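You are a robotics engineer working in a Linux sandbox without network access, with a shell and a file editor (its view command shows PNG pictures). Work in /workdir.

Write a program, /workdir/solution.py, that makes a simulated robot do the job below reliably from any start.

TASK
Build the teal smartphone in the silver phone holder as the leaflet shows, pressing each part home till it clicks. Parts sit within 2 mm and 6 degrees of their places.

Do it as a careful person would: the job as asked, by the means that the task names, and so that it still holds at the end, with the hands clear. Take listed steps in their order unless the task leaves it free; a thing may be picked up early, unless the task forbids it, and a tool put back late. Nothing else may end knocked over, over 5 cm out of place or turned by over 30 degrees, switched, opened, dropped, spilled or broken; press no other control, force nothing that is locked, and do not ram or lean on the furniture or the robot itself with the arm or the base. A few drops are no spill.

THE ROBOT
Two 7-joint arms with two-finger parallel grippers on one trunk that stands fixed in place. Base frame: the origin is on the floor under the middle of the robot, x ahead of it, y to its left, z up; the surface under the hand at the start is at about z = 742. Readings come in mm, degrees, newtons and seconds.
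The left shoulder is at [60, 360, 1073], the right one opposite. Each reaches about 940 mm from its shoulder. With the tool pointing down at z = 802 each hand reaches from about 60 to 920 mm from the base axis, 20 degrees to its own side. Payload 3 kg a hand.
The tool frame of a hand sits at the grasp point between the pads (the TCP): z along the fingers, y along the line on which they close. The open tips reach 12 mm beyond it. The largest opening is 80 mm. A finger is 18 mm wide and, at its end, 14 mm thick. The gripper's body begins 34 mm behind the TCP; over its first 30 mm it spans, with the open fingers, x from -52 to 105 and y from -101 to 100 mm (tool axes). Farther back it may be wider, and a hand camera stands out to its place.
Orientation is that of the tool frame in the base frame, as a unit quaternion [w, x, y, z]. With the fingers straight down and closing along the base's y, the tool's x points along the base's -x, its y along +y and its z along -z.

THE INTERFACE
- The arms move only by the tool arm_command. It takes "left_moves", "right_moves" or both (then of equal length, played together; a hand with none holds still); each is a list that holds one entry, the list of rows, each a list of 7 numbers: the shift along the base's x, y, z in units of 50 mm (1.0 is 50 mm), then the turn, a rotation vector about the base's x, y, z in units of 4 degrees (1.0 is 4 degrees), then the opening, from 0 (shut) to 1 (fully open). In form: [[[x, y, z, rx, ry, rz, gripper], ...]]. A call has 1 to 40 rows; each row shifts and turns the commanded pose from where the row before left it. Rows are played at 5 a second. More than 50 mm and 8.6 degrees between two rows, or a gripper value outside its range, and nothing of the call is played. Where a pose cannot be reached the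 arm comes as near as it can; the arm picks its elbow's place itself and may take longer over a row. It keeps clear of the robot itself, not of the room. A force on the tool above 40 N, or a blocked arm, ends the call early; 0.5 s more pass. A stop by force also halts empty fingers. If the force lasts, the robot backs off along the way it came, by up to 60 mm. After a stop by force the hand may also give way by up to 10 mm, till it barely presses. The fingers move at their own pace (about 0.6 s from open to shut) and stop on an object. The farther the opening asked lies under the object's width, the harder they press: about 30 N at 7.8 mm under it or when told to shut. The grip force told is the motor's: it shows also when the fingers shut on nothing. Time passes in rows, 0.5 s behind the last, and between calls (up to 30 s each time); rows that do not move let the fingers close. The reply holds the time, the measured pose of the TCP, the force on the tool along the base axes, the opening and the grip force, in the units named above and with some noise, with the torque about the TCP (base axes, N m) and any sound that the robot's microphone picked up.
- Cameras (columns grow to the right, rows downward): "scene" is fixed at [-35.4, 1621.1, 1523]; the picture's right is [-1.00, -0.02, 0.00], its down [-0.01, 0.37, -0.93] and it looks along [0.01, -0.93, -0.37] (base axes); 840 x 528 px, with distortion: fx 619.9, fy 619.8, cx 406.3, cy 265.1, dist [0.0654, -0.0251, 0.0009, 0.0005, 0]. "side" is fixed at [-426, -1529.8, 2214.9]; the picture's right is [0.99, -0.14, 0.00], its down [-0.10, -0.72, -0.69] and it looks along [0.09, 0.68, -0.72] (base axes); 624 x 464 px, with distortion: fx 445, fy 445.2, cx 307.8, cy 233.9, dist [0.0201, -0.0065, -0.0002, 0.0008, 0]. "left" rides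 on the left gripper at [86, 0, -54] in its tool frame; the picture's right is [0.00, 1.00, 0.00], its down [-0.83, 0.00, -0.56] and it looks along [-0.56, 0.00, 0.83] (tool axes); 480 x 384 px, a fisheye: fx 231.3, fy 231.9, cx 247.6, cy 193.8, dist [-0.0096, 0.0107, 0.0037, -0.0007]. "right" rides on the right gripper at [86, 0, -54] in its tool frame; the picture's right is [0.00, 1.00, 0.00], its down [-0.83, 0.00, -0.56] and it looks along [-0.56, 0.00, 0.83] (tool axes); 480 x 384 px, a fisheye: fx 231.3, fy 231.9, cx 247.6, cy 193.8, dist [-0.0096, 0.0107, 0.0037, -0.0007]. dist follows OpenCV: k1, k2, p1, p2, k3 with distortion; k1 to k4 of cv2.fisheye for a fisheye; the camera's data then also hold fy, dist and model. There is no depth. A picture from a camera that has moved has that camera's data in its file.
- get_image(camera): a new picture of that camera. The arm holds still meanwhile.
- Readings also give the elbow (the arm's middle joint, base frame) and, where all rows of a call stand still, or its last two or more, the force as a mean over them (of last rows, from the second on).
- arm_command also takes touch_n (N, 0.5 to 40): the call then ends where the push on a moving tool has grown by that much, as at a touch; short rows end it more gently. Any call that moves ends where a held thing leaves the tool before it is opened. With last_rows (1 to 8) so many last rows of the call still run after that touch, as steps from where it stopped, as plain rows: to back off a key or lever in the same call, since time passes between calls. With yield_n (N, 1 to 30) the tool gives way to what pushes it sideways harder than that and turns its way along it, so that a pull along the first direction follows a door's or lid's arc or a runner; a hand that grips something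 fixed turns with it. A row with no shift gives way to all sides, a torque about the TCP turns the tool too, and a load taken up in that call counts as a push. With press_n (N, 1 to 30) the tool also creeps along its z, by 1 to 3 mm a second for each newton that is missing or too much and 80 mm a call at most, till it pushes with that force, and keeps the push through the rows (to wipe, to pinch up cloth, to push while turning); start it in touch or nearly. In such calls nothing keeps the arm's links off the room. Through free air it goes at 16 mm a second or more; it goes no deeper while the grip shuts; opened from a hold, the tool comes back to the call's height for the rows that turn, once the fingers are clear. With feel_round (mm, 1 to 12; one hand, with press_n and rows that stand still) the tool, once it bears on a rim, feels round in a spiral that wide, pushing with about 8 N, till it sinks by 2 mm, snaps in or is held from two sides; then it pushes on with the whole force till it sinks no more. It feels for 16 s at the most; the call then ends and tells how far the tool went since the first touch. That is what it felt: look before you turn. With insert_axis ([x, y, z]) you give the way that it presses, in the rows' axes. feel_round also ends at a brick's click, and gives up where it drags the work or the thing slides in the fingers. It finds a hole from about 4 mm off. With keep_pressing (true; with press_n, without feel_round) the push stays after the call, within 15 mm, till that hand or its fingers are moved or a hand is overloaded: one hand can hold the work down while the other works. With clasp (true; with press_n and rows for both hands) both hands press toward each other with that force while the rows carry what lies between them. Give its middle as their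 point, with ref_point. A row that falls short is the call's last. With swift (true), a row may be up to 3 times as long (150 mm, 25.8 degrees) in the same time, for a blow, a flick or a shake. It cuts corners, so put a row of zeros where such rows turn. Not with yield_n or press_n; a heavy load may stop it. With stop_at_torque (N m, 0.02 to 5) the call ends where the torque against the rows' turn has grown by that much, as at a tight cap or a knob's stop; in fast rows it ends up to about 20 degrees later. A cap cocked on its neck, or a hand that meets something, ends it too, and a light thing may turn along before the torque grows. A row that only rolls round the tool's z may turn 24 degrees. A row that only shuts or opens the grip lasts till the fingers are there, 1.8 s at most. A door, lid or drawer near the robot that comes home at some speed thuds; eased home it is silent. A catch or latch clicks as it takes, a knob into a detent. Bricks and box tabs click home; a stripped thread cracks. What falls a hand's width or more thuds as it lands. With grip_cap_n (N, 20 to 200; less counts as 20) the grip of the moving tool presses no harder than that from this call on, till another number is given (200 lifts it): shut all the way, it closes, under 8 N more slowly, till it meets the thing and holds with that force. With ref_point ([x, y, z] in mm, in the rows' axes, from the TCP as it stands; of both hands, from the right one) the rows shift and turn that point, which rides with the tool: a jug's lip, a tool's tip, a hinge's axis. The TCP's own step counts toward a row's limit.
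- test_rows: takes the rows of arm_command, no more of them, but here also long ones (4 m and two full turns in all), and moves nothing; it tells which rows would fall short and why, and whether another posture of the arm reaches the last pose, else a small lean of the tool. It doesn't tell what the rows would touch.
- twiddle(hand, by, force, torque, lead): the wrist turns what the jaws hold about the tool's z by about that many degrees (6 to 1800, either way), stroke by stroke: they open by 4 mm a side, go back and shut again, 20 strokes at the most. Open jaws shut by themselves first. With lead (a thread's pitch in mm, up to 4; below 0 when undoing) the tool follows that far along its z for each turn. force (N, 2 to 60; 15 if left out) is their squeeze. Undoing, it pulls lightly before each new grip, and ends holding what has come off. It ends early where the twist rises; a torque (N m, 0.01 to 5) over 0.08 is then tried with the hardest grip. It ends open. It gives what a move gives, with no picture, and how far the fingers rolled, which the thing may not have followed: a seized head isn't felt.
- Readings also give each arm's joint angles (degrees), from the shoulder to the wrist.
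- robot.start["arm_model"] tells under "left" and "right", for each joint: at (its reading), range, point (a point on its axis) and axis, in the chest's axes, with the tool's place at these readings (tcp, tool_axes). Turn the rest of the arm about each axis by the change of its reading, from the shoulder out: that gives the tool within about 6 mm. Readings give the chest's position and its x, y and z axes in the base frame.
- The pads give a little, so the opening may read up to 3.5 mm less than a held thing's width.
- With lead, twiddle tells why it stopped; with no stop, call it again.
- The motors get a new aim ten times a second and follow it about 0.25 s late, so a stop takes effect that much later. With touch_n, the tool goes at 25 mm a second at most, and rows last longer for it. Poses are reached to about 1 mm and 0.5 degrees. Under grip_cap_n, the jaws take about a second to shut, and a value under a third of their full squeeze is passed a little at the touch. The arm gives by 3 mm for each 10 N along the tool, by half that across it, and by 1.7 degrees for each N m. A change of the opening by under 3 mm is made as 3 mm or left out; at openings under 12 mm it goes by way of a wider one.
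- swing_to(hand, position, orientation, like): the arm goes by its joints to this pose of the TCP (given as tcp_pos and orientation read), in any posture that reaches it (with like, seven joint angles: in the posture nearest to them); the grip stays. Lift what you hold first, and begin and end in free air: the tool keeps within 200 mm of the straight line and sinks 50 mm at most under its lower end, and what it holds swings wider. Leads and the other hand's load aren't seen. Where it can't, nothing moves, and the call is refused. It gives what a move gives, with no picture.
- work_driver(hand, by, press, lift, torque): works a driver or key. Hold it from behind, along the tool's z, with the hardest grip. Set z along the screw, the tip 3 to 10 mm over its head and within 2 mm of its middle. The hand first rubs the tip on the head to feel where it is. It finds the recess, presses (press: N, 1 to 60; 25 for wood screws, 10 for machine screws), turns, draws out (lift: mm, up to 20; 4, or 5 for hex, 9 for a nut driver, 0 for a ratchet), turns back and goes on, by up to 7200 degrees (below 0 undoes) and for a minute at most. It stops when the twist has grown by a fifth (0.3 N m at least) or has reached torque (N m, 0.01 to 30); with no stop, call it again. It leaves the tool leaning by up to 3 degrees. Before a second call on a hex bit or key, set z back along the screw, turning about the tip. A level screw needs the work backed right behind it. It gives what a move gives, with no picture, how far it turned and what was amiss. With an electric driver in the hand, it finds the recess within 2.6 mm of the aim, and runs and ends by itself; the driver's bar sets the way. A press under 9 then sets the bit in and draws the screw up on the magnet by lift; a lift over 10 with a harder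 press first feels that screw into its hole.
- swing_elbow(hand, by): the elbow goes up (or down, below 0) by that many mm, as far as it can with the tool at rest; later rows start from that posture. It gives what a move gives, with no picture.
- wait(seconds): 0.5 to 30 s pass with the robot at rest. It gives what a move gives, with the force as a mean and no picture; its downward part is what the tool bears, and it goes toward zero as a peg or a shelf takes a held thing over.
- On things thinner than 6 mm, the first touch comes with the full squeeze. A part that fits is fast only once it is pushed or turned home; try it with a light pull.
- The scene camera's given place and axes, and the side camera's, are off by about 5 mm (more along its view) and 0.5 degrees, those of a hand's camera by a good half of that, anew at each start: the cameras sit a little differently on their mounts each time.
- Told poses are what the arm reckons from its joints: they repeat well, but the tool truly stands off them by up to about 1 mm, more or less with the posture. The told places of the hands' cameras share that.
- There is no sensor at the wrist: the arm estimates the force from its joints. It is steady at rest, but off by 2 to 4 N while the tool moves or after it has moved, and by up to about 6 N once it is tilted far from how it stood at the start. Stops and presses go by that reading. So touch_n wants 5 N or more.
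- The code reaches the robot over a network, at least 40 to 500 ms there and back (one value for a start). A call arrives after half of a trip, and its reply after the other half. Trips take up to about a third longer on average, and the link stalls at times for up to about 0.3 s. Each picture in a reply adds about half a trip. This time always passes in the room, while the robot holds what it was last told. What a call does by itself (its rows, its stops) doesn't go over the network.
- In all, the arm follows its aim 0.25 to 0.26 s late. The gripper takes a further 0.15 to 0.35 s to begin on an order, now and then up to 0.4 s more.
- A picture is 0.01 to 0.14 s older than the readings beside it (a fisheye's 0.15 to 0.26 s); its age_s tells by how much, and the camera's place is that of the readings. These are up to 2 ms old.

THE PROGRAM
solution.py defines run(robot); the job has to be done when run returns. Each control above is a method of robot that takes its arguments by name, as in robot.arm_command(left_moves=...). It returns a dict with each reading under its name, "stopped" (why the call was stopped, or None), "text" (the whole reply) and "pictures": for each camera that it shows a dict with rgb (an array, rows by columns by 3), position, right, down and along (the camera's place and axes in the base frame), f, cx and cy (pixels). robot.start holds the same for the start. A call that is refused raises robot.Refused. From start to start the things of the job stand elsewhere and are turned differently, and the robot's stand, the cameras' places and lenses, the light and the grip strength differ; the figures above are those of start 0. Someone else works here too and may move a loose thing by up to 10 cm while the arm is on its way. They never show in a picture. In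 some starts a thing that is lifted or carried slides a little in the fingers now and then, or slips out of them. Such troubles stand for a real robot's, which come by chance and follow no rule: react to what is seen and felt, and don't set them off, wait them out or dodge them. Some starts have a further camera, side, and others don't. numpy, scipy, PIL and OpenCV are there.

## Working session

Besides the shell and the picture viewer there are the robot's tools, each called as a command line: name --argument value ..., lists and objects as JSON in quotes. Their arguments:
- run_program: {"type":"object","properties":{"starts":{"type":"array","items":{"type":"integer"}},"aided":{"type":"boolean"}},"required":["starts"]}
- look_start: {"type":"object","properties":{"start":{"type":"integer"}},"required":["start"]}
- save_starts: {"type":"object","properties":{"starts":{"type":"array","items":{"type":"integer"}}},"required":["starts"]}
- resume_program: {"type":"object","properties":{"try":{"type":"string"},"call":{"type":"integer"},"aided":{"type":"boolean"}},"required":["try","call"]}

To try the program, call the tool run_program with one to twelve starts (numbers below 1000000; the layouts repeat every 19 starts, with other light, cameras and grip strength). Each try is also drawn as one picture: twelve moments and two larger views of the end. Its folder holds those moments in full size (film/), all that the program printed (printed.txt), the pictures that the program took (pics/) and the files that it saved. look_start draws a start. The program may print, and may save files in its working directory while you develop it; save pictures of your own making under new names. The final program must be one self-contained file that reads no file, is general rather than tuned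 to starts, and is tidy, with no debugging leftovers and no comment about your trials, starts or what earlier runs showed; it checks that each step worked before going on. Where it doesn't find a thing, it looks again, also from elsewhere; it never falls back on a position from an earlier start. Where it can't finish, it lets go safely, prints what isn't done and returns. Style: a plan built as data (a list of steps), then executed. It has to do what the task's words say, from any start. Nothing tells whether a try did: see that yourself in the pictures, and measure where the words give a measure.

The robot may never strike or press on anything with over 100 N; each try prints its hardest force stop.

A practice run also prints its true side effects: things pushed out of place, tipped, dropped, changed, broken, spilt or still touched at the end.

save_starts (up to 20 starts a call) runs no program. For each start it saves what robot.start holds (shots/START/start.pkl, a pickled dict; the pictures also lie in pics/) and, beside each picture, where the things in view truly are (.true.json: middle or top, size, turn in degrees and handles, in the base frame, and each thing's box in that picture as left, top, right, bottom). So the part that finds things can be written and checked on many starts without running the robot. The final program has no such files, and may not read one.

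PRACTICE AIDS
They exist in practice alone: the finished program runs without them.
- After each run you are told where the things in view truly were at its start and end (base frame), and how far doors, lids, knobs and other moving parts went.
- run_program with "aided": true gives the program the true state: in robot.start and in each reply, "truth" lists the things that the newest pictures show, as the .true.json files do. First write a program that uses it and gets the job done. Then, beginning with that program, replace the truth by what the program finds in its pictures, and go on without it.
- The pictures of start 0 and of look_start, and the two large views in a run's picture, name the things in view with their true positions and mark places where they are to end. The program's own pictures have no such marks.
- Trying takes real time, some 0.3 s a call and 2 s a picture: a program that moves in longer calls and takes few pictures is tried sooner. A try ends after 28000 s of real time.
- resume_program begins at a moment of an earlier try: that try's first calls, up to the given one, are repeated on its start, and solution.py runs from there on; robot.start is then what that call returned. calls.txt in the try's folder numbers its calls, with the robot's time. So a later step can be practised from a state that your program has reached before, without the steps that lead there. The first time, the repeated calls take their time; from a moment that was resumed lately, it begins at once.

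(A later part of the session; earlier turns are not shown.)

run_program --starts '[1,4,13,16,18,0,3,5]' --aided true

```text
start 1: the program ran to its end; ended at 1843 s after 1092 calls; force stops 0; side effects: none; picture: runs/028_start1/film.png
truly, at the start (base frame, mm): phone frame middle [404.0, 34.0, 745.0], turned -8.0 degrees; main board middle [581.0, 125.0, 756.0], turned -90.0 degrees; charging board middle [431.0, -217.0, 745.0], turned 0.0 degrees; processor shield middle [654.0, -124.0, 744.0], turned 102.0 degrees; radio shield middle [584.0, -205.0, 744.0], turned 66.0 degrees; earpiece middle [519.0, -387.0, 745.0], turned -147.0 degrees; main camera middle [348.0, -167.0, 745.0], turned 132.0 degrees; wide camera middle [435.0, -289.0, 745.0], turned 69.0 degrees; zoom camera middle [462.0, -328.0, 745.0], turned -179.0 degrees; loudspeaker middle [505.0, -58.0, 745.0], turned 66.0 degrees; vibration unit middle [521.0, -334.0, 744.0], turned 144.0 degrees; headphone port middle [627.0, -248.0, 745.0], turned 112.0 degrees; slim battery middle [582.0, 215.0, 756.0], turned -90.0 degrees; back cover middle [756.0, 180.0, 748.0], turned 20.0 degrees; lens cap middle [556.0, -322.0, 744.0], turned -101.0 degrees; lens cap middle [486.0, -231.0, 744.0], turned 99.0 degrees
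truly, at the end (base frame, mm): phone frame middle [530.0, -130.0, 759.0], turned -90.0 degrees; main board middle [566.0, -130.0, 762.0], turned -90.0 degrees; charging board middle [475.0, -130.0, 762.0], turned -90.0 degrees; processor shield middle [556.0, -115.0, 763.0], turned 90.0 degrees; main camera middle [577.0, -114.0, 764.0], turned -180.0 degrees; wide camera middle [577.0, -130.0, 764.0], turned -1.0 degrees; zoom camera middle [577.0, -146.0, 764.0], turned -91.0 degrees; loudspeaker middle [475.0, -116.0, 764.0], turned 90.0 degrees; slim battery middle [516.0, -130.0, 762.0], turned -90.0 degrees; back cover middle [530.0, -130.0, 765.0], turned -90.0 degrees; lens cap middle [577.0, -130.0, 772.0], turned -61.0 degrees; lens cap middle [577.0, -146.0, 772.0], turned 119.0 degrees; lens cap middle [577.0, -114.0, 772.0], turned 23.0 degrees; fingerprint reader middle [546.0, -130.0, 772.0], turned 106.0 degrees; cleaning caddy middle [385.0, 515.0, 757.0], turned -90.0 degrees; screen cleaner bottle middle [570.0, 615.0, 791.0], turned -90.0 degrees
The phone is built.
phon:6 char:12 main:6 earp:6 radi:6 proc:8 wide:6 main:6 zoom:6 loud:6 vibr:6 head:8 batt:6 back:6 lens:6 lens:6 lens:6 fing:6 {'snap': 17} t 1843.2 real 1899 cpu 218

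start 4: the program ran to its end; ended at 1829 s after 1066 calls; force stops 0; side effects: none; picture: runs/028_start4/film.png
truly, at the start (base frame, mm): phone frame middle [369.0, 19.0, 745.0], turned -165.0 degrees; main board middle [620.0, 120.0, 756.0], turned -94.0 degrees; charging board middle [515.0, 16.0, 745.0], turned -177.0 degrees; processor shield middle [434.0, -253.0, 744.0], turned 177.0 degrees; radio shield middle [551.0, -390.0, 744.0], turned 108.0 degrees; earpiece middle [467.0, 27.0, 745.0], turned -111.0 degrees; main camera middle [461.0, -378.0, 745.0], turned 83.0 degrees; wide camera middle [485.0, -214.0, 745.0], turned 137.0 degrees; zoom camera middle [656.0, -74.0, 745.0], turned 7.0 degrees; loudspeaker middle [379.0, -149.0, 745.0], turned 87.0 degrees; vibration unit middle [656.0, -110.0, 744.0], turned 54.0 degrees; headphone port middle [449.0, -337.0, 745.0], turned -52.0 degrees; slim battery middle [626.0, 210.0, 756.0], turned -94.0 degrees; back cover middle [500.0, 157.0, 748.0], turned 2.0 degrees; lens cap middle [572.0, -163.0, 744.0], turned 45.0 degrees; lens cap middle [356.0, -289.0, 744.0], turned 6.0 degrees
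truly, at the end (base frame, mm): phone frame middle [530.0, -80.0, 759.0], turned -90.0 degrees; main board middle [566.0, -80.0, 762.0], turned -90.0 degrees; charging board middle [475.0, -80.0, 762.0], turned -90.0 degrees; main camera middle [577.0, -64.0, 764.0], turned 89.0 degrees; wide camera middle [577.0, -80.0, 764.0], turned 89.0 degrees; zoom camera middle [577.0, -96.0, 764.0], turned 88.0 degrees; slim battery middle [516.0, -80.0, 762.0], turned -90.0 degrees; back cover middle [530.0, -80.0, 765.0], turned -90.0 degrees; lens cap middle [577.0, -64.0, 772.0], turned 68.0 degrees; fingerprint reader middle [546.0, -80.0, 772.0], turned -115.0 degrees; cleaning caddy middle [385.0, 565.0, 757.0], turned -90.0 degrees; swab tube middle [567.0, 535.0, 784.0], turned -90.0 degrees; dust brush middle [565.0, 475.0, 793.0], turned -90.0 degrees; screen cleaner bottle middle [570.0, 665.0, 791.0], turned -90.0 degrees; spray cap middle [570.0, 600.0, 756.0], turned -90.0 degrees; leaflet middle [733.0, 780.0, 875.0], turned -90.0 degrees
The phone is built.
phon:6 char:6 main:6 earp:6 radi:6 proc:6 wide:6 main:6 zoom:6 loud:6 vibr:8 head:6 batt:6 back:6 lens:6 lens:6 lens:8 fing:6 {'snap': 17} t 1829.1 real 1897 cpu 227

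start 13: the program ran to its end; ended at 1875 s after 1043 calls; force stops 0; side effects: none; picture: runs/028_start13/film.png
truly, at the start (base frame, mm): phone frame middle [399.0, 156.0, 745.0], turned -159.0 degrees; main board middle [627.0, 279.0, 756.0], turned -95.0 degrees; charging board middle [606.0, 98.0, 745.0], turned -152.0 degrees; processor shield middle [565.0, -62.0, 744.0], turned 165.0 degrees; radio shield middle [365.0, -31.0, 744.0], turned 109.0 degrees; earpiece middle [492.0, -241.0, 745.0], turned 50.0 degrees; main camera middle [538.0, -143.0, 745.0], turned 129.0 degrees; wide camera middle [381.0, -337.0, 745.0], turned -176.0 degrees; zoom camera middle [486.0, 108.0, 745.0], turned -96.0 degrees; loudspeaker middle [379.0, 6.0, 745.0], turned 133.0 degrees; vibration unit middle [579.0, -235.0, 744.0], turned 127.0 degrees; headphone port middle [515.0, 145.0, 745.0], turned -169.0 degrees; slim battery middle [634.0, 368.0, 756.0], turned -95.0 degrees; back cover middle [404.0, 326.0, 748.0], turned 154.0 degrees; lens cap middle [625.0, -202.0, 744.0], turned -158.0 degrees; lens cap middle [548.0, -319.0, 744.0], turned -49.0 degrees
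truly, at the end (base frame, mm): phone frame middle [530.0, 20.0, 759.0], turned -90.0 degrees; main board middle [566.0, 20.0, 762.0], turned -90.0 degrees; charging board middle [475.0, 20.0, 762.0], turned -90.0 degrees; main camera middle [576.0, 36.0, 764.0], turned -179.0 degrees; zoom camera middle [576.0, 4.0, 764.0], turned -90.0 degrees; slim battery middle [516.0, 20.0, 762.0], turned -90.0 degrees; back cover middle [530.0, 20.0, 765.0], turned -90.0 degrees; lens cap middle [576.0, 4.0, 772.0], turned -89.0 degrees; lens cap middle [576.0, 36.0, 772.0], turned -7.0 degrees; lens cap middle [576.0, 20.0, 772.0], turned -174.0 degrees; fingerprint reader middle [546.0, 20.0, 772.0], turned -103.0 degrees; cleaning caddy middle [385.0, 665.0, 757.0], turned -90.0 degrees; dust brush middle [565.0, 575.0, 793.0], turned -90.0 degrees; swab tube middle [567.0, 635.0, 784.0], turned -90.0 degrees; spray cap middle [570.0, 700.0, 756.0], turned -90.0 degrees; screen cleaner bottle middle [570.0, 765.0, 791.0], turned -90.0 degrees
back cover: it slid in the fingers; trying again
The phone is built.
phon:6 char:6 main:6 earp:6 radi:6 proc:6 wide:6 main:6 zoom:6 loud:6 vibr:6 head:6 batt:6 back:10 lens:6 lens:6 lens:6 fing:6 {'snap': 17} t 1875.1 real 1846 cpu 228

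start 16: the program ran to its end; ended at 1662 s after 1008 calls; force stops 0; side effects: none; picture: runs/028_start16/film.png
truly, at the start (base frame, mm): phone frame middle [487.0, -38.0, 745.0], turned 72.0 degrees; main board middle [638.0, -32.0, 756.0], turned -80.0 degrees; charging board middle [654.0, -252.0, 745.0], turned -169.0 degrees; processor shield middle [411.0, -208.0, 744.0], turned -140.0 degrees; radio shield middle [441.0, -497.0, 744.0], turned -1.0 degrees; earpiece middle [673.0, -397.0, 745.0], turned -145.0 degrees; main camera middle [669.0, -505.0, 745.0], turned 7.0 degrees; wide camera middle [532.0, -483.0, 745.0], turned -75.0 degrees; zoom camera middle [637.0, -366.0, 745.0], turned -129.0 degrees; loudspeaker middle [489.0, -349.0, 745.0], turned 110.0 degrees; vibration unit middle [569.0, -257.0, 744.0], turned 96.0 degrees; headphone port middle [563.0, -111.0, 745.0], turned 114.0 degrees; slim battery middle [623.0, 57.0, 756.0], turned -80.0 degrees; back cover middle [472.0, 159.0, 748.0], turned 18.0 degrees; lens cap middle [535.0, -390.0, 744.0], turned -149.0 degrees; lens cap middle [593.0, -298.0, 744.0], turned -138.0 degrees
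truly, at the end (base frame, mm): phone frame middle [530.0, -180.0, 759.0], turned -90.0 degrees; main board middle [566.0, -179.0, 762.0], turned -90.0 degrees; charging board middle [475.0, -180.0, 762.0], turned -90.0 degrees; processor shield middle [556.0, -164.0, 763.0], turned -90.0 degrees; earpiece middle [592.0, -179.0, 762.0], turned -90.0 degrees; zoom camera middle [576.0, -195.0, 764.0], turned -90.0 degrees; loudspeaker middle [475.0, -165.0, 764.0], turned 90.0 degrees; vibration unit middle [475.0, -189.0, 763.0], turned 90.0 degrees; headphone port middle [475.0, -200.0, 763.0], turned -90.0 degrees; slim battery middle [516.0, -180.0, 762.0], turned -90.0 degrees; back cover middle [530.0, -180.0, 765.0], turned -90.0 degrees; lens cap middle [576.0, -179.0, 772.0], turned -129.0 degrees; lens cap middle [576.0, -195.0, 772.0], turned -89.0 degrees; lens cap middle [576.0, -163.0, 772.0], turned 34.0 degrees; fingerprint reader middle [546.0, -179.0, 772.0], turned 105.0 degrees; cleaning caddy middle [385.0, 465.0, 757.0], turned -90.0 degrees
fingerprint reader: it slid in the fingers; trying again
The phone is built.
phon:6 char:6 main:6 earp:6 radi:6 proc:6 wide:6 main:6 zoom:6 loud:6 vibr:6 head:8 batt:6 back:6 lens:6 lens:6 lens:6 fing:10 {'snap': 17} t 1662.0 real 1730 cpu 232

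start 18: the program ran to its end; ended at 2263 s after 1246 calls; force stops 0; side effects: none; picture: runs/028_start18/film.png
truly, at the start (base frame, mm): phone frame middle [474.0, 35.0, 745.0], turned 97.0 degrees; main board middle [588.0, 120.0, 756.0], turned -93.0 degrees; charging board middle [484.0, 206.0, 756.0], turned 51.0 degrees; processor shield middle [656.0, -102.0, 744.0], turned 109.0 degrees; radio shield middle [643.0, -137.0, 744.0], turned 82.0 degrees; earpiece middle [529.0, -317.0, 745.0], turned -45.0 degrees; main camera middle [509.0, -193.0, 745.0], turned 20.0 degrees; wide camera middle [450.0, -197.0, 745.0], turned -150.0 degrees; zoom camera middle [370.0, 94.0, 745.0], turned 137.0 degrees; loudspeaker middle [542.0, -464.0, 745.0], turned -8.0 degrees; vibration unit middle [555.0, -364.0, 744.0], turned -158.0 degrees; headphone port middle [346.0, -158.0, 745.0], turned 63.0 degrees; slim battery middle [593.0, 209.0, 756.0], turned -93.0 degrees; back cover middle [429.0, 186.0, 748.0], turned -68.0 degrees; lens cap middle [400.0, -124.0, 744.0], turned 75.0 degrees; lens cap middle [401.0, -184.0, 744.0], turned -94.0 degrees
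truly, at the end (base frame, mm): phone frame middle [530.0, -80.0, 759.0], turned -90.0 degrees; main board middle [566.0, -80.0, 762.0], turned -90.0 degrees; charging board middle [475.0, -80.0, 762.0], turned -89.0 degrees; main camera middle [577.0, -64.0, 764.0], turned 0.0 degrees; zoom camera middle [577.0, -96.0, 764.0], turned 91.0 degrees; slim battery middle [516.0, -80.0, 762.0], turned -90.0 degrees; back cover middle [530.0, -80.0, 765.0], turned -90.0 degrees; lens cap middle [577.0, -96.0, 772.0], turned 83.0 degrees; lens cap middle [577.0, -80.0, 772.0], turned -82.0 degrees; lens cap middle [577.0, -64.0, 772.0], turned 39.0 degrees; fingerprint reader middle [546.0, -80.0, 772.0], turned 28.0 degrees; cleaning caddy middle [385.0, 565.0, 757.0], turned -90.0 degrees; swab tube middle [567.0, 535.0, 784.0], turned -90.0 degrees; dust brush middle [565.0, 475.0, 793.0], turned -90.0 degrees; screen cleaner bottle middle [570.0, 665.0, 791.0], turned -90.0 degrees; spray cap middle [570.0, 600.0, 756.0], turned -90.0 degrees
phone frame: the left hand was stopped: stopped in row 10 (left hand): the held thing left the tool; the commanded pose is now the measured one; trying again
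lens cap: it slid in the fingers; trying again
fingerprint reader: it slid in the fingers; trying again
fingerprint reader: it slid in the fingers; trying again
The phone is built.
phon:15 char:8 main:6 earp:6 radi:8 proc:8 wide:6 main:6 zoom:6 loud:6 vibr:6 head:6 batt:6 back:6 lens:6 lens:10 lens:6 fing:14 {'snap': 17} t 2263.0 real 2144 cpu 257

start 0: the program ran to its end; ended at 2083 s after 1191 calls; force stops 0; side effects: none; picture: runs/028_start0/film.png
truly, at the start (base frame, mm): phone frame middle [537.0, 46.0, 745.0], turned -97.0 degrees; main board middle [718.0, 179.0, 756.0], turned -106.0 degrees; charging board middle [566.0, 235.0, 745.0], turned 33.0 degrees; processor shield middle [515.0, -375.0, 744.0], turned -106.0 degrees; radio shield middle [669.0, -393.0, 744.0], turned -179.0 degrees; earpiece middle [647.0, -242.0, 745.0], turned 136.0 degrees; main camera middle [757.0, -155.0, 745.0], turned 26.0 degrees; wide camera middle [555.0, -247.0, 745.0], turned -16.0 degrees; zoom camera middle [609.0, -263.0, 745.0], turned -68.0 degrees; loudspeaker middle [467.0, -417.0, 745.0], turned -18.0 degrees; vibration unit middle [531.0, -307.0, 744.0], turned -51.0 degrees; headphone port middle [477.0, -24.0, 745.0], turned 63.0 degrees; slim battery middle [743.0, 265.0, 756.0], turned -106.0 degrees; back cover middle [508.0, 150.0, 748.0], turned -100.0 degrees; lens cap middle [511.0, -189.0, 744.0], turned -142.0 degrees; lens cap middle [556.0, -383.0, 744.0], turned 98.0 degrees
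truly, at the end (base frame, mm): phone frame middle [630.0, -80.0, 759.0], turned -90.0 degrees; main board middle [666.0, -80.0, 762.0], turned -90.0 degrees; charging board middle [575.0, -80.0, 762.0], turned -90.0 degrees; zoom camera middle [676.0, -96.0, 764.0], turned -91.0 degrees; slim battery middle [616.0, -80.0, 762.0], turned -90.0 degrees; back cover middle [630.0, -80.0, 765.0], turned -90.0 degrees; lens cap middle [676.0, -80.0, 772.0], turned -121.0 degrees; lens cap middle [676.0, -64.0, 772.0], turned 55.0 degrees; fingerprint reader middle [646.0, -80.0, 772.0], turned -26.0 degrees; cleaning caddy middle [485.0, 565.0, 757.0], turned -90.0 degrees; swab tube middle [667.0, 535.0, 784.0], turned -90.0 degrees; dust brush middle [665.0, 475.0, 793.0], turned -90.0 degrees; screen cleaner bottle middle [670.0, 665.0, 791.0], turned -90.0 degrees; spray cap middle [670.0, 600.0, 756.0], turned -90.0 degrees
loudspeaker: the right hand was stopped: stopped in row 4 (right hand): the held thing left the tool; the commanded pose is now the measured one; trying again
battery: the left hand was stopped: stopped in row 12 (left hand): the held thing left the tool; the commanded pose is now the measured one; trying again
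lens cap: the right hand was stopped: stopped in row 19 (right hand): the held thing left the tool; the commanded pose is now the measured one; trying again
fingerprint reader: it slid in the fingers; trying again
The phone is built.
phon:6 char:6 main:6 earp:6 radi:6 proc:6 wide:6 main:6 zoom:6 loud:13 vibr:6 head:6 batt:15 back:6 lens:6 lens:6 lens:13 fing:10 {'snap': 17} t 2082.9 real 2070 cpu 249

start 3: the program ran to its end; ended at 1912 s after 1227 calls; force stops 0; side effects: none; picture: runs/028_start3/film.png
truly, at the start (base frame, mm): phone frame middle [403.0, 4.0, 745.0], turned -2.0 degrees; main board middle [593.0, 174.0, 756.0], turned -90.0 degrees; charging board middle [436.0, -254.0, 745.0], turned -91.0 degrees; processor shield middle [614.0, -15.0, 744.0], turned -99.0 degrees; radio shield middle [535.0, -344.0, 744.0], turned -131.0 degrees; earpiece middle [400.0, -118.0, 745.0], turned -2.0 degrees; main camera middle [599.0, -425.0, 745.0], turned 94.0 degrees; wide camera middle [416.0, -355.0, 745.0], turned -4.0 degrees; zoom camera middle [520.0, -174.0, 745.0], turned -158.0 degrees; loudspeaker middle [684.0, -199.0, 745.0], turned 179.0 degrees; vibration unit middle [452.0, -394.0, 744.0], turned 149.0 degrees; headphone port middle [397.0, -183.0, 745.0], turned 138.0 degrees; slim battery middle [594.0, 264.0, 756.0], turned -90.0 degrees; back cover middle [455.0, 206.0, 748.0], turned -15.0 degrees; lens cap middle [428.0, -171.0, 744.0], turned 71.0 degrees; lens cap middle [394.0, -423.0, 744.0], turned 142.0 degrees
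truly, at the end (base frame, mm): phone frame middle [530.0, -80.0, 759.0], turned -90.0 degrees; main board middle [566.0, -80.0, 762.0], turned -90.0 degrees; charging board middle [475.0, -80.0, 762.0], turned -90.0 degrees; main camera middle [576.0, -64.0, 764.0], turned 180.0 degrees; zoom camera middle [576.0, -96.0, 764.0], turned -91.0 degrees; back cover middle [530.0, -80.0, 765.0], turned -90.0 degrees; lens cap middle [576.0, -96.0, 772.0], turned 86.0 degrees; lens cap middle [577.0, -64.0, 772.0], turned -167.0 degrees; lens cap middle [576.0, -80.0, 772.0], turned 104.0 degrees; fingerprint reader middle [546.0, -80.0, 772.0], turned 49.0 degrees; cleaning caddy middle [385.0, 565.0, 757.0], turned -90.0 degrees; swab tube middle [567.0, 535.0, 784.0], turned -90.0 degrees; dust brush middle [565.0, 475.0, 793.0], turned -90.0 degrees; screen cleaner bottle middle [570.0, 665.0, 791.0], turned -90.0 degrees; spray cap middle [570.0, 600.0, 756.0], turned -90.0 degrees; leaflet middle [733.0, 780.0, 875.0], turned -90.0 degrees
earpiece: it slid in the fingers; trying again
processor shield: the fingers did not close on it squarely; trying again
fingerprint reader: it slid in the fingers; trying again
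fingerprint reader: it slid in the fingers; trying again
fingerprint reader: it slid in the fingers; trying again
fingerprint reader: it slid in the fingers; trying again
The phone is built.
phon:6 char:6 main:6 earp:10 radi:6 proc:10 wide:6 main:6 zoom:6 loud:6 vibr:6 head:6 batt:6 back:6 lens:6 lens:6 lens:6 fing:24 {'snap': 17} t 1912.2 real 1916 cpu 233

start 5: the program ran to its end; ended at 2543 s after 1286 calls; force stops 4, the hardest at 40 N; side effects: none; picture: runs/028_start5/film.png
truly, at the start (base frame, mm): phone frame middle [415.0, -47.0, 745.0], turned -88.0 degrees; main board middle [571.0, 32.0, 756.0], turned -76.0 degrees; charging board middle [392.0, -51.0, 749.0], turned -32.0 degrees; processor shield middle [325.0, -223.0, 742.0], turned -98.0 degrees; radio shield middle [359.0, -305.0, 744.0], turned 86.0 degrees; earpiece middle [362.0, -449.0, 745.0], turned 33.0 degrees; main camera middle [436.0, -365.0, 745.0], turned 22.0 degrees; wide camera middle [406.0, -467.0, 745.0], turned 12.0 degrees; zoom camera middle [422.0, -304.0, 745.0], turned -50.0 degrees; loudspeaker middle [517.0, -326.0, 745.0], turned 80.0 degrees; vibration unit middle [405.0, -130.0, 744.0], turned -125.0 degrees; headphone port middle [402.0, -350.0, 745.0], turned 14.0 degrees; slim battery middle [550.0, 120.0, 756.0], turned -76.0 degrees; back cover middle [425.0, 151.0, 748.0], turned -66.0 degrees; lens cap middle [347.0, -185.0, 744.0], turned -77.0 degrees; lens cap middle [655.0, -473.0, 744.0], turned 149.0 degrees
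truly, at the end (base frame, mm): phone frame middle [530.0, -180.0, 759.0], turned -90.0 degrees; main board middle [566.0, -180.0, 762.0], turned -89.0 degrees; charging board middle [475.0, -180.0, 762.0], turned -90.0 degrees; processor shield middle [555.0, -164.0, 763.0], turned -90.0 degrees; radio shield middle [556.0, -196.0, 763.0], turned 90.0 degrees; zoom camera middle [577.0, -195.0, 764.0], turned -90.0 degrees; loudspeaker middle [475.0, -166.0, 764.0], turned 90.0 degrees; vibration unit middle [475.0, -190.0, 763.0], turned -90.0 degrees; headphone port middle [475.0, -200.0, 763.0], turned 90.0 degrees; slim battery middle [516.0, -180.0, 762.0], turned -90.0 degrees; back cover middle [530.0, -180.0, 765.0], turned -90.0 degrees; lens cap middle [577.0, -196.0, 772.0], turned -59.0 degrees; lens cap middle [577.0, -164.0, 772.0], turned -166.0 degrees; lens cap middle [577.0, -180.0, 772.0], turned 107.0 degrees; fingerprint reader middle [546.0, -180.0, 772.0], turned 144.0 degrees; cleaning caddy middle [385.0, 465.0, 757.0], turned -90.0 degrees
back cover: it slid in the fingers; trying again
fingerprint reader: the right hand was stopped: stopped in row 1 (right hand): the force on the tool passed its limit at 40 N (the readings are from after the stop); the commanded pose is now the measured one; trying again
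fingerprint reader: the right hand was stopped: stopped in row 2 (right hand): the held thing left the tool; the commanded pose is now the measured one; trying again
fingerprint reader: the right hand was stopped: stopped in row 2 (right hand): the force on the tool passed its limit at 40 N (the readings are from after the stop); the commanded pose is now the measured one; trying again
fingerprint reader: the fingers did not close on it squarely; trying again
fingerprint reader: the right hand was stopped: stopped in row 1 (right hand): the force on the tool passed its limit at 40 N (the readings are from after the stop); the commanded pose is now the measured one; trying again
fingerprint reader: the right hand was stopped: stopped in row 1 (right hand): the force on the tool passed its limit at 40 N (the readings are from after the stop); the commanded pose is now the measured one; trying again
The phone is built.
phon:10 char:6 main:6 earp:6 radi:6 proc:8 wide:6 main:6 zoom:6 loud:6 vibr:6 head:6 batt:6 back:10 lens:6 lens:6 lens:6 fing:25 {'snap': 17} t 2543.1 real 2364 cpu 267
```

```bash
cd /workdir; cp -r dev/src dev/src_028; sed -n '/== fingerprint/,$p' runs/028_start5/events.txt | cut -c1-260; echo ------; sed -n '/== fingerprint/,$p' runs/028_start3/events.txt | cut -c1-220
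```

```text
143 == fingerprint reader t 2177.3 real 2092 n 969
145   measure right finger > fingerprint reader True [-0.22, 1.61, 0.0] [561.8, -366.3, 742.0, -6.1, 0.0] ([562.0, -366.0], 742.0, 160.0, 0)
145   pick fingerprint reader cost 0.0 hold [0.0, 0.0, 1.3, 45.0, 0.0] seatyaw 135 15 23.0
145    sink 3.8/0 2.5/-0 1.4/-1 0.3/-0 0.4/-0 -0.6/-1 xy [-0.   0.3] F [0. 1.]
145   ! move the right hand was stopped: stopped in row 1 (right hand): the force on the tool passed its limit at 40 N (the ([562.2, -366.7, 744.9, 38.9, 0.5], 10.3, 10.8, 124.9) 
145   ! in grasp
147   measure right finger > fingerprint reader True [0.0, 1.63, 0.0] [564.1, -367.1, 742.0, -22.1, 0.0] ([565.0, -367.0], 742.0, 154.0, 0)
147   pick fingerprint reader cost 0.0 hold [0.0, 0.0, 1.3, 60.0, 0.0] seatyaw 135 15 23.0
147    sink 3.9/0 2.6/1 1.9/2 0.9/1 0.1/2 xy [-0.6  0.1] F [1. 2.]
147   held w 13.4 10.1
148   ! move the right hand was stopped: stopped in row 2 (right hand): the held thing left the tool; the commanded pose is ([563.5, -367.0, 762.7, 37.4, 0.3], 10.4, 10.8, 123.4) 
148   ! in lay
148   empty 10.4 0.0
152   gather [('finger', 564.0, -365.0, 1.36)]
154   measure right finger > fingerprint reader True [-0.39, 1.61, 0.0] [563.8, -366.9, 742.0, -6.2, 0.0] ([564.0, -367.0], 742.0, 155.0, 0)
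154   pick fingerprint reader cost 0.0 hold [0.0, 0.0, 1.3, 45.0, 0.0] seatyaw 135 15 23.0
154    sink 3.7/0 2.5/1 1.6/1 0.5/1 -0.6/-1 xy [ 0.6 -0.2] F [0. 0.]
154   ! move the right hand was stopped: stopped in row 2 (right hand): the force on the tool passed its limit at 40 N (the ([564.6, -367.3, 744.8, 38.8, 0.4], 10.7, 10.8, 132.1) 
154   ! in grasp
156   measure right finger > fingerprint reader True [0.0, 1.56, 0.0] [566.3, -369.7, 742.0, -9.1, 0.0] ([567.0, -369.0], 742.0, 158.0, 0)
156   pick fingerprint reader cost 0.0 hold [0.0, 0.0, 1.3, 60.0, 0.0] seatyaw 135 15 23.0
156    sink 4.0/-0 1.8/0 1.0/0 -0.1/0 xy [ 0.1 -0.9] F [-2.  0.]
156   empty 10.4 0.0
156   ! grasp the fingers did not close on it squarely ([566.5, -370.2, 744.7, 51.2, 0.1], 23.3, 10.4, 134.8) 
158   gather [('finger', 572.0, -374.0, 1.42)]
158   measure right finger > fingerprint reader False [0.0, -0.64, 0.0] [566.7, -369.9, 742.2, -10.2, 0.0] ([573.0, -374.0], 742.0, 150.0, 0)
160   measure right finger > fingerprint reader True [-0.46, 1.56, 0.0] [572.5, -374.1, 742.0, -49.7, 0.0] ([573.0, -374.0], 742.0, 150.0, 0)
160   pick fingerprint reader cost 0.0 hold [0.0, 0.0, 1.3, 90.0, 0.0] seatyaw 135 15 23.0
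160    sink 3.6/-0 2.5/1 1.0/1 0.2/1 xy [-0.4  0.4] F [-1. -1.]
160   ! move the right hand was stopped: stopped in row 1 (right hand): the force on the tool passed its limit at 40 N (the ([572.7, -373.7, 744.7, 39.9, 0.1], 10.1, 10.4, 134.8) 
160   ! in grasp
162   measure right finger > fingerprint reader True [0.0, 1.59, 0.0] [571.8, -373.9, 742.0, -64.3, 0.0] ([572.0, -374.0], 742.0, 155.0, 0)
162   pick fingerprint reader cost 0.0 hold [0.0, 0.0, 1.3, 105.0, 0.0] seatyaw 135 15 23.0
162    sink 3.5/0 2.4/1 1.4/1 -0.2/2 xy [0.3 0.3] F [-1.  0.]
162   ! move the right hand was stopped: stopped in row 1 (right hand): the force on the tool passed its limit at 40 N (the ([572.2, -373.6, 744.6, 40.7, 0.2], 10.8, 10.4, 136.0) 
162   ! in grasp
164   measure right finger > fingerprint reader True [-4.87, 1.62, 0.0] [572.4, -375.5, 742.0, -63.6, 0.0] ([573.0, -376.0], 742.0, 155.0, 0)
164   pick fingerprint reader cost 0.0 hold [0.0, 0.0, 1.3, 120.0, 0.0] seatyaw 135 15 23.0
164    sink 3.7/1 2.7/1 1.7/1 0.4/0 -0.8/1 xy [ 0.1 -0.2] F [-0.  1.]
164   held w 13.7 12.3
166   slide 1
166    phone [-0.55 -0.03  0.12] [-0.22  0.16  0.19]
166    sink 3.8/0 2.9/0 1.7/-0 0.7/0 -0.1/0 xy [-0.4 -0.2] F [-1.  0.]
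168    phone [0.26 0.16 0.1 ] [-0.18  0.19  0.28]
168   measure right finger > fingerprint reader True [-5.3, 1.67, -0.1] ('SEAT', [0.0, 0.2, 1.4, 14.1, 0.2], 'off 0.19') ([546.0, -180.0], 771.0, 143.0, 0)
168   press [-0.0, 0.0, 3.7, 180.0, 0.0] 0
168    sink 5.4/-0 4.5/-0 3.9/2 3.8/5 3.6/9 2.6/12snap xy [0.4 0.2] F [-2. -0.]
168   unwind right [-151.4, 42.0, 116.3, 151.6, -44.2, 59.2, -1.4] [-20.1, -20.5, -15.0, 154.5, -7.2, 45.8, -29.4]
------
141 == fingerprint reader t 1622.5 real 1676 n 902
143   measure right finger > radio shield False [-4.88, -5.37, 0.0] [639.2, -339.4, 741.6, 55.7, 0.0] 
145   measure right finger > fingerprint reader True [-0.15, 1.48, 0.0] [628.4, -280.9, 742.0, -7.8, 0.0] ([628.0, -281.0], 742.0, -135.0, 0)
145   pick fingerprint reader cost 0.0 hold [0.0, 0.0, 1.3, 60.0, 0.0] seatyaw 135 15 23.0
145    sink 4.4/-0 3.2/-0 1.7/0 0.8/-1 -0.2/-1 xy [ 0.3 -0.4] F [ 1. -0.]
145   held w 13.7 18.7
147   slide 6
147   ! lay it slid in the fingers ([547.0, -79.9, 787.1, 45.0, 0.5], 13.7, 10.6, -6.2) 
147    sink 10.1/-0 9.0/-1 7.4/-1 6.3/-1 5.2/-0 3.8/-1 3.5/1 3.5/4 2.9/8 xy [0.2 0.1] F [-3. -2.]
147   put down [530.7, -180.2, 787.2, 111.2, 0.3]
149   measure right finger > fingerprint reader True [0.0, 1.53, 0.0] [531.7, -180.0, 742.0, 59.7, 0.0] ([531.0, -180.0], 742.0, -76.0, 0)
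149   pick fingerprint reader cost 0.0 hold [0.0, 0.0, 1.3, 0.0, 0.0] seatyaw 135 15 23.0
149    sink 3.8/0 3.0/-0 1.3/-0 0.2/-0 xy [-0.  -0.3] F [-1. -1.]
149   held w 13.6 18.8
151   slide 12
151   ! lay it slid in the fingers ([546.4, -79.0, 786.8, 44.6, 0.3], 13.6, 13.6, -5.8) 
151    sink 9.6/-1 8.6/-2 7.1/-1 6.1/-1 4.6/-1 3.6/-0 3.2/2 3.4/4 3.1/8 xy [0.9 0.1] F [-2.  0.]
151   put down [530.4, -179.9, 787.0, 110.9, 0.0]
153   measure right finger > fingerprint reader True [0.0, 1.44, 0.0] [532.3, -179.9, 742.0, 111.3, 0.0] ([532.0, -180.0], 742.0, -25.0, 0)
153   pick fingerprint reader cost 0.0 hold [0.0, 0.0, 1.3, -45.0, 0.0] seatyaw 135 15 23.0
153    sink 3.9/0 2.5/-0 1.4/0 0.5/-0 -0.7/-1 xy [-0.3  0.1] F [ 1. -0.]
153   held w 13.4 16.9
155   slide 12
155   ! lay it slid in the fingers ([546.0, -79.8, 787.2, 44.8, 0.0], 13.4, 13.6, -3.7) 
155    sink 10.3/0 9.1/0 8.4/0 6.8/-1 5.8/-1 4.5/-1 3.7/-1 3.6/3 3.6/6 xy [-0.2  0.1] F [-2. -0.]
155   put down [531.0, -180.8, 787.3, 110.9, 0.2]
157   measure right finger > fingerprint reader True [0.0, 1.52, 0.0] [531.2, -180.1, 742.0, 152.7, 0.0] ([531.0, -180.0], 742.0, 20.0, 0)
157   pick fingerprint reader cost 0.0 hold [0.0, 0.0, 1.3, -90.0, 0.0] seatyaw 135 15 23.0
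157    sink 3.9/-0 2.7/0 1.3/0 -0.2/-0 xy [-0.6 -0.8] F [-0.  0.]
157   held w 13.4 16.1
159   slide 12
159   ! lay it slid in the fingers ([546.5, -79.6, 787.4, 45.0, 0.3], 13.4, 13.4, -3.3) 
159    sink 10.9/-1 9.9/-0 8.8/0 7.2/0 6.4/0 5.1/0 4.0/1 4.0/3 3.9/8 xy [0.3 0.1] F [-2. -1.]
159   put down [531.0, -179.8, 786.8, 111.2, 0.2]
161   measure right finger > fingerprint reader True [0.0, 1.54, 0.0] [531.6, -179.6, 742.0, -145.2, 0.0] ([531.0, -179.0], 742.0, 69.0, 0)
161   pick fingerprint reader cost 0.0 hold [0.0, 0.0, 1.3, -150.0, 0.0] seatyaw 135 15 23.0
161    sink 3.8/1 2.7/1 1.6/2 0.5/1 -0.3/1 xy [0.1 0.2] F [-0. -0.]
161   held w 13.6 17.5
163    phone [-0.6  -0.26  0.07] [-0.09  0.25  0.02]
163    sink 3.3/-0 2.4/-0 1.1/-1 0.1/-0 xy [-0.4  0.2] F [1. 0.]
165    phone [0.07 0.3  0.04] [ 0.1   0.15 -0.06]
165   measure right finger > fingerprint reader True [-2.17, 1.63, -0.07] ('SEAT', [-0.2, -0.5, 1.6, -75.4, 0.2], 'off 0.49') ([546.0, -80.0], 771.0, 49.0, 0)
165   press [0.0, 0.0, 3.7, 180.0, 0.0] 0
165    sink 5.4/-0 4.3/-0 4.1/2 4.0/5 3.9/10 3.7/13 2.7/15snap xy [0.6 0.5] F [-1. -1.]
```

View /workdir/runs/028_start5/film.png

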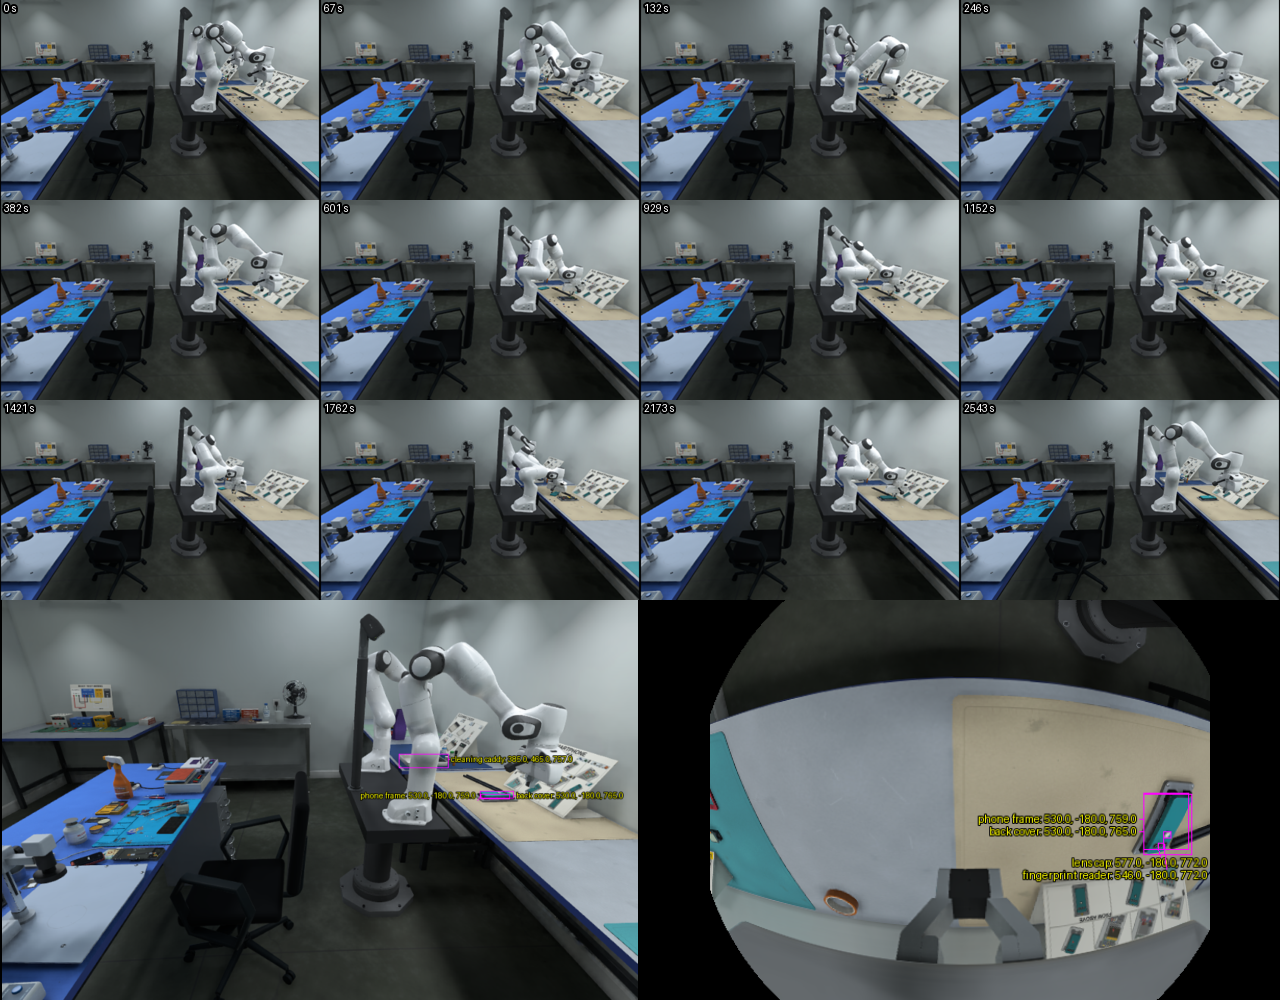

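```bash
cd /workdir/dev; cat t30.py; cat t23.py; python t30.py 028_start3 145 146 149 150 153 154 157 158 161 162 159 160; grep -n unwind ../runs/028_start*/events.txt; grep '==' ../runs/028_start5/events.txt; sed -n '980,1030p' ../runs/028_start5/calls.txt | cut -c1-200
```

```text
from t23 import *
r=sys.argv[1]; L=load2(r); ims=[]
for k in map(int,sys.argv[2:]):
    c=L[k]; im=c['rgb'][:,:,::-1].copy(); v=mv(c)
    for t in c['truth'] or []:
        if 'cap' in t['name']:
            print(k,t['name'],t['centre'],t['foot_top_z'],t['yaw'],t['tilt'])
    ims.append(label(cv2.resize(im[60:330,90:400],None,fx=1.7,fy=1.7,interpolation=cv2.INTER_CUBIC),'%d %s'%(k,c['hand'])))
    print(k,show(c['H']))
rows=[np.hstack(ims[i:i+3]) for i in range(0,len(ims),3)]
cv2.imwrite('/workdir/v/a.png',np.vstack(rows))
from lib import *
def load2(r):
    L=pickle.load(open(f'/workdir/runs/{r}/log.pkl','rb'))
    for c in L: c['rgb']=cv2.imdecode(c['rgb'],1)
    return L
PARTS['battery']=BATTERY
def things(b): return [Thing(HOLDER,b['holder'])]+[Thing(PARTS[n],T) for n,T in b['built']]+[Thing(PARTS[n],T) for n,T,m in b['loose'] if not PARTS[n].small]
if __name__=='__main__':
  for r in sys.argv[1:]:
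    L=load2(r); print(r)
    for i,c in enumerate(L):
        if not c['tag'].startswith('check_hold'): continue
        name,hold,landing=c['load']; part=PARTS[name]; out=[]
        for k in (i-1,i):
            d=L[k]; v=mv(d); held=Thing(part,d['H']@inverse(hold))
            bd=[t for t in things(d['bench']) if t.part is not part]
            f=fit([v],[held],(1.5,1.5,FIXED,FIXED,FIXED,FIXED),bd); g=fit([v],[held],(1.5,1.5,1.5,FIXED,FIXED,FIXED),bd)
            rel=lambda T:(inverse(d['H'])@T)[:3,3]-inverse(hold)[:3,3]
            tr=[t for t in d['truth'] if t['name'].endswith(name)]
            tr=min(tr,key=lambda t:np.hypot(*(t['centre'][:2]-held.pose[:2,3]))) if tr else None
            out+=['fit',rel(f.pose)[:2].round(1),'fz',rel(g.pose).round(1),'tr',tr and rel(pose(*tr['centre'][:2],tr['foot_top_z'][0])).round(1),'|']
        print('%3d %-6s %s tip %.1f'%(i,name[:6],c['hand'][0],hold[2,3]),*out)
145 lens cap [577.0, -96.0, 772.0] [770.0, 774.0] 86.0 0
145 lens cap [577.0, -80.0, 772.0] [770.0, 774.0] 104.0 0
145 spray cap [570.0, 600.0, 756.0] [742.0, 770.0] -90.0 0
145 [ 628.7 -281.3  743.1   52.1    0. ]
146 lens cap [577.0, -96.0, 772.0] [770.0, 774.0] 86.0 0
146 lens cap [577.0, -80.0, 772.0] [770.0, 774.0] 104.0 0
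146 [547.   -79.94 787.1   45.03   0.49]
149 lens cap [577.0, -96.0, 772.0] [770.0, 774.0] 86.0 0
149 lens cap [577.0, -80.0, 772.0] [770.0, 774.0] 104.0 0
149 spray cap [570.0, 600.0, 756.0] [742.0, 770.0] -90.0 0
149 [ 531.95 -180.23  743.     59.75    0.26]
150 lens cap [577.0, -96.0, 772.0] [770.0, 774.0] 86.0 0
150 lens cap [577.0, -64.0, 772.0] [770.0, 774.0] -167.0 0
150 lens cap [577.0, -80.0, 772.0] [770.0, 774.0] 104.0 0
150 [546.37 -79.03 786.8   44.56   0.34]
153 lens cap [577.0, -96.0, 772.0] [770.0, 774.0] 86.0 0
153 lens cap [577.0, -80.0, 772.0] [770.0, 774.0] 104.0 0
153 spray cap [570.0, 600.0, 756.0] [742.0, 770.0] -90.0 0
153 [ 532.3  -180.19  742.7    66.33    0.41]
154 lens cap [577.0, -96.0, 772.0] [770.0, 774.0] 86.0 0
154 lens cap [577.0, -64.0, 772.0] [770.0, 774.0] -167.0 0
154 lens cap [577.0, -80.0, 772.0] [770.0, 774.0] 104.0 0
154 [546.   -79.8  787.2   44.77   0.  ]
157 lens cap [577.0, -96.0, 772.0] [770.0, 774.0] 86.0 0
157 lens cap [577.0, -80.0, 772.0] [770.0, 774.0] 104.0 0
157 spray cap [570.0, 600.0, 756.0] [742.0, 770.0] -90.0 0
157 [ 530.6  -180.76  743.1    62.67    0.26]
158 lens cap [577.0, -96.0, 772.0] [770.0, 774.0] 86.0 0
158 lens cap [577.0, -64.0, 772.0] [770.0, 774.0] -167.0 0
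158 lens cap [577.0, -80.0, 772.0] [770.0, 774.0] 104.0 0
158 [546.46 -79.6  787.4   45.03   0.26]
161 lens cap [577.0, -96.0, 772.0] [770.0, 774.0] 86.0 0
161 lens cap [577.0, -80.0, 772.0] [770.0, 774.0] 104.0 0
161 spray cap [570.0, 600.0, 756.0] [742.0, 770.0] -90.0 0
161 [ 530.73 -179.41  743.     64.93    0.16]
162 lens cap [577.0, -96.0, 772.0] [770.0, 774.0] 86.0 0
162 lens cap [577.0, -64.0, 772.0] [770.0, 774.0] -167.0 0
162 lens cap [577.0, -80.0, 772.0] [770.0, 774.0] 104.0 0
162 [545.94 -79.94 787.6   44.77   0.26]
159 lens cap [577.0, -96.0, 772.0] [770.0, 774.0] 86.0 0
159 lens cap [577.0, -80.0, 772.0] [770.0, 774.0] 104.0 0
159 spray cap [570.0, 600.0, 756.0] [742.0, 770.0] -90.0 0
159 [ 531.9 -180.5  787.3  126.1    0. ]
160 lens cap [577.0, -96.0, 772.0] [770.0, 774.0] 86.0 0
160 lens cap [577.0, -64.0, 772.0] [770.0, 774.0] -167.0 0
160 lens cap [577.0, -80.0, 772.0] [770.0, 774.0] 104.0 0
160 spray cap [570.0, 600.0, 756.0] [742.0, 770.0] -90.0 0
160 [ 532.39 -179.98  787.     35.89    0.11]
../runs/028_start1/events.txt:39:49   unwind right [-150.9, 43.1, 115.8, 151.6, -45.3, 59.7, -0.6] [-13.9, -21.3, -21.2, 154.6, -10.8, 45.8, -26.4]
../runs/028_start1/events.txt:185:125   unwind left [-151.4, 41.8, 116.4, 151.5, -44.5, 59.2, -1.2] [-23.9, -20.1, -10.9, 154.5, -6.1, 45.3, -29.5]
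../runs/028_start13/events.txt:72:61   unwind left [-148.7, 45.9, 114.0, 151.3, -48.0, 62.0, 1.3] [-12.3, -21.4, -23.0, 154.6, -11.7, 45.8, -26.1]
../runs/028_start16/events.txt:7:25   unwind right [-151.3, 42.9, 116.5, 151.6, -44.8, 60.0, -0.6] [-22.6, -20.9, -12.3, 154.7, -6.4, 45.9, -29.7]
../runs/028_start16/events.txt:27:37   unwind left [-151.5, 41.9, 116.1, 151.6, -44.1, 58.7, -1.5] [3.8, -25.2, -39.9, 154.0, -21.3, 47.7, -18.8]
../runs/028_start18/events.txt:177:118   unwind right [-149.3, 45.2, 114.7, 151.4, -47.5, 61.4, 1.4] [-14.4, -21.3, -20.7, 154.7, -11.0, 45.6, -25.9]
../runs/028_start3/events.txt:169:111   unwind right [-149.1, 46.0, 114.3, 151.6, -48.3, 61.6, 1.4] [-13.5, -21.8, -22.0, 155.2, -11.5, 44.9, -26.4]
../runs/028_start4/events.txt:155:105   unwind right [-149.8, 44.9, 114.9, 151.6, -47.2, 61.0, 1.0] [-14.5, -21.6, -20.7, 155.0, -11.0, 45.3, -26.0]
../runs/028_start5/events.txt:16:33   unwind left [-148.5, 46.5, 114.0, 151.2, -48.3, 62.5, 1.8] [4.1, -25.7, -39.9, 154.2, -21.9, 48.1, -18.0]
../runs/028_start5/events.txt:276:168   unwind right [-151.4, 42.0, 116.3, 151.6, -44.2, 59.2, -1.4] [-20.1, -20.5, -15.0, 154.5, -7.2, 45.8, -29.4]
31 == phone frame t 196.6 real 429 n 64
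41 == charging board t 410.3 real 612 n 147
47 == main board t 511.9 real 702 n 193
53 == earpiece t 616.1 real 792 n 241
59 == radio shield t 722.8 real 880 n 292
65 == processor shield t 815.3 real 961 n 332
73 == wide camera t 978.1 real 1087 n 412
79 == main camera t 1078.7 real 1172 n 458
85 == zoom camera t 1179.1 real 1255 n 503
91 == loudspeaker t 1277.7 real 1335 n 548
97 == vibration unit t 1380.6 real 1420 n 597
103 == headphone port t 1478.4 real 1500 n 643
109 == battery t 1576.8 real 1582 n 688
115 == back cover t 1688.8 real 1681 n 738
125 == lens cap t 1873.1 real 1850 n 830
131 == lens cap t 1973.5 real 1933 n 872
137 == lens cap t 2076.7 real 2013 n 920
143 == fingerprint reader t 2177.3 real 2092 n 969
980 1930.8 s arm_command
981 1932.0 s arm_command
982 1933.1 s arm_command
983 1934.3 s arm_command
984 1935.5 s arm_command
985 1937.0 s arm_command
986 1938.2 s arm_command
987 1943.4 s arm_command
988 1950.6 s arm_command
989 1950.9 s get_image
990 1955.4 s arm_command
991 1955.7 s get_image
992 1962.9 s arm_command
993 1964.0 s arm_command
994 1964.9 s arm_command
995 1966.1 s arm_command
996 1967.3 s arm_command
997 1968.5 s arm_command
998 1969.6 s arm_command
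999 1971.0 s arm_command
1000 1972.3 s arm_command
1001 1973.5 s arm_command
1002 1978.7 s arm_command
1003 1984.2 s arm_command
1004 1984.5 s get_image
1005 1989.0 s arm_command
1006 1989.2 s get_image
1007 1996.2 s arm_command
1008 1998.4 s arm_command
1009 1999.4 s arm_command
1010 2000.4 s arm_command
1011 2001.4 s arm_command
1012 2002.3 s arm_command
1013 2003.3 s arm_command
1014 2004.4 s arm_command
1015 2005.6 s arm_command
1016 2006.8 s arm_command
1017 2007.9 s arm_command
1018 2008.9 s arm_command
1019 2010.7 s arm_command
1020 2011.0 s get_image
1021 2012.7 s arm_command
1022 2017.9 s arm_command
1023 2018.1 s get_image
1024 2020.8 s arm_command
1025 2021.8 s arm_command
1026 2022.8 s arm_command
1027 2023.7 s arm_command
1028 2024.7 s arm_command
1029 2025.6 s arm_command
1030 2026.7 s arm_command
```

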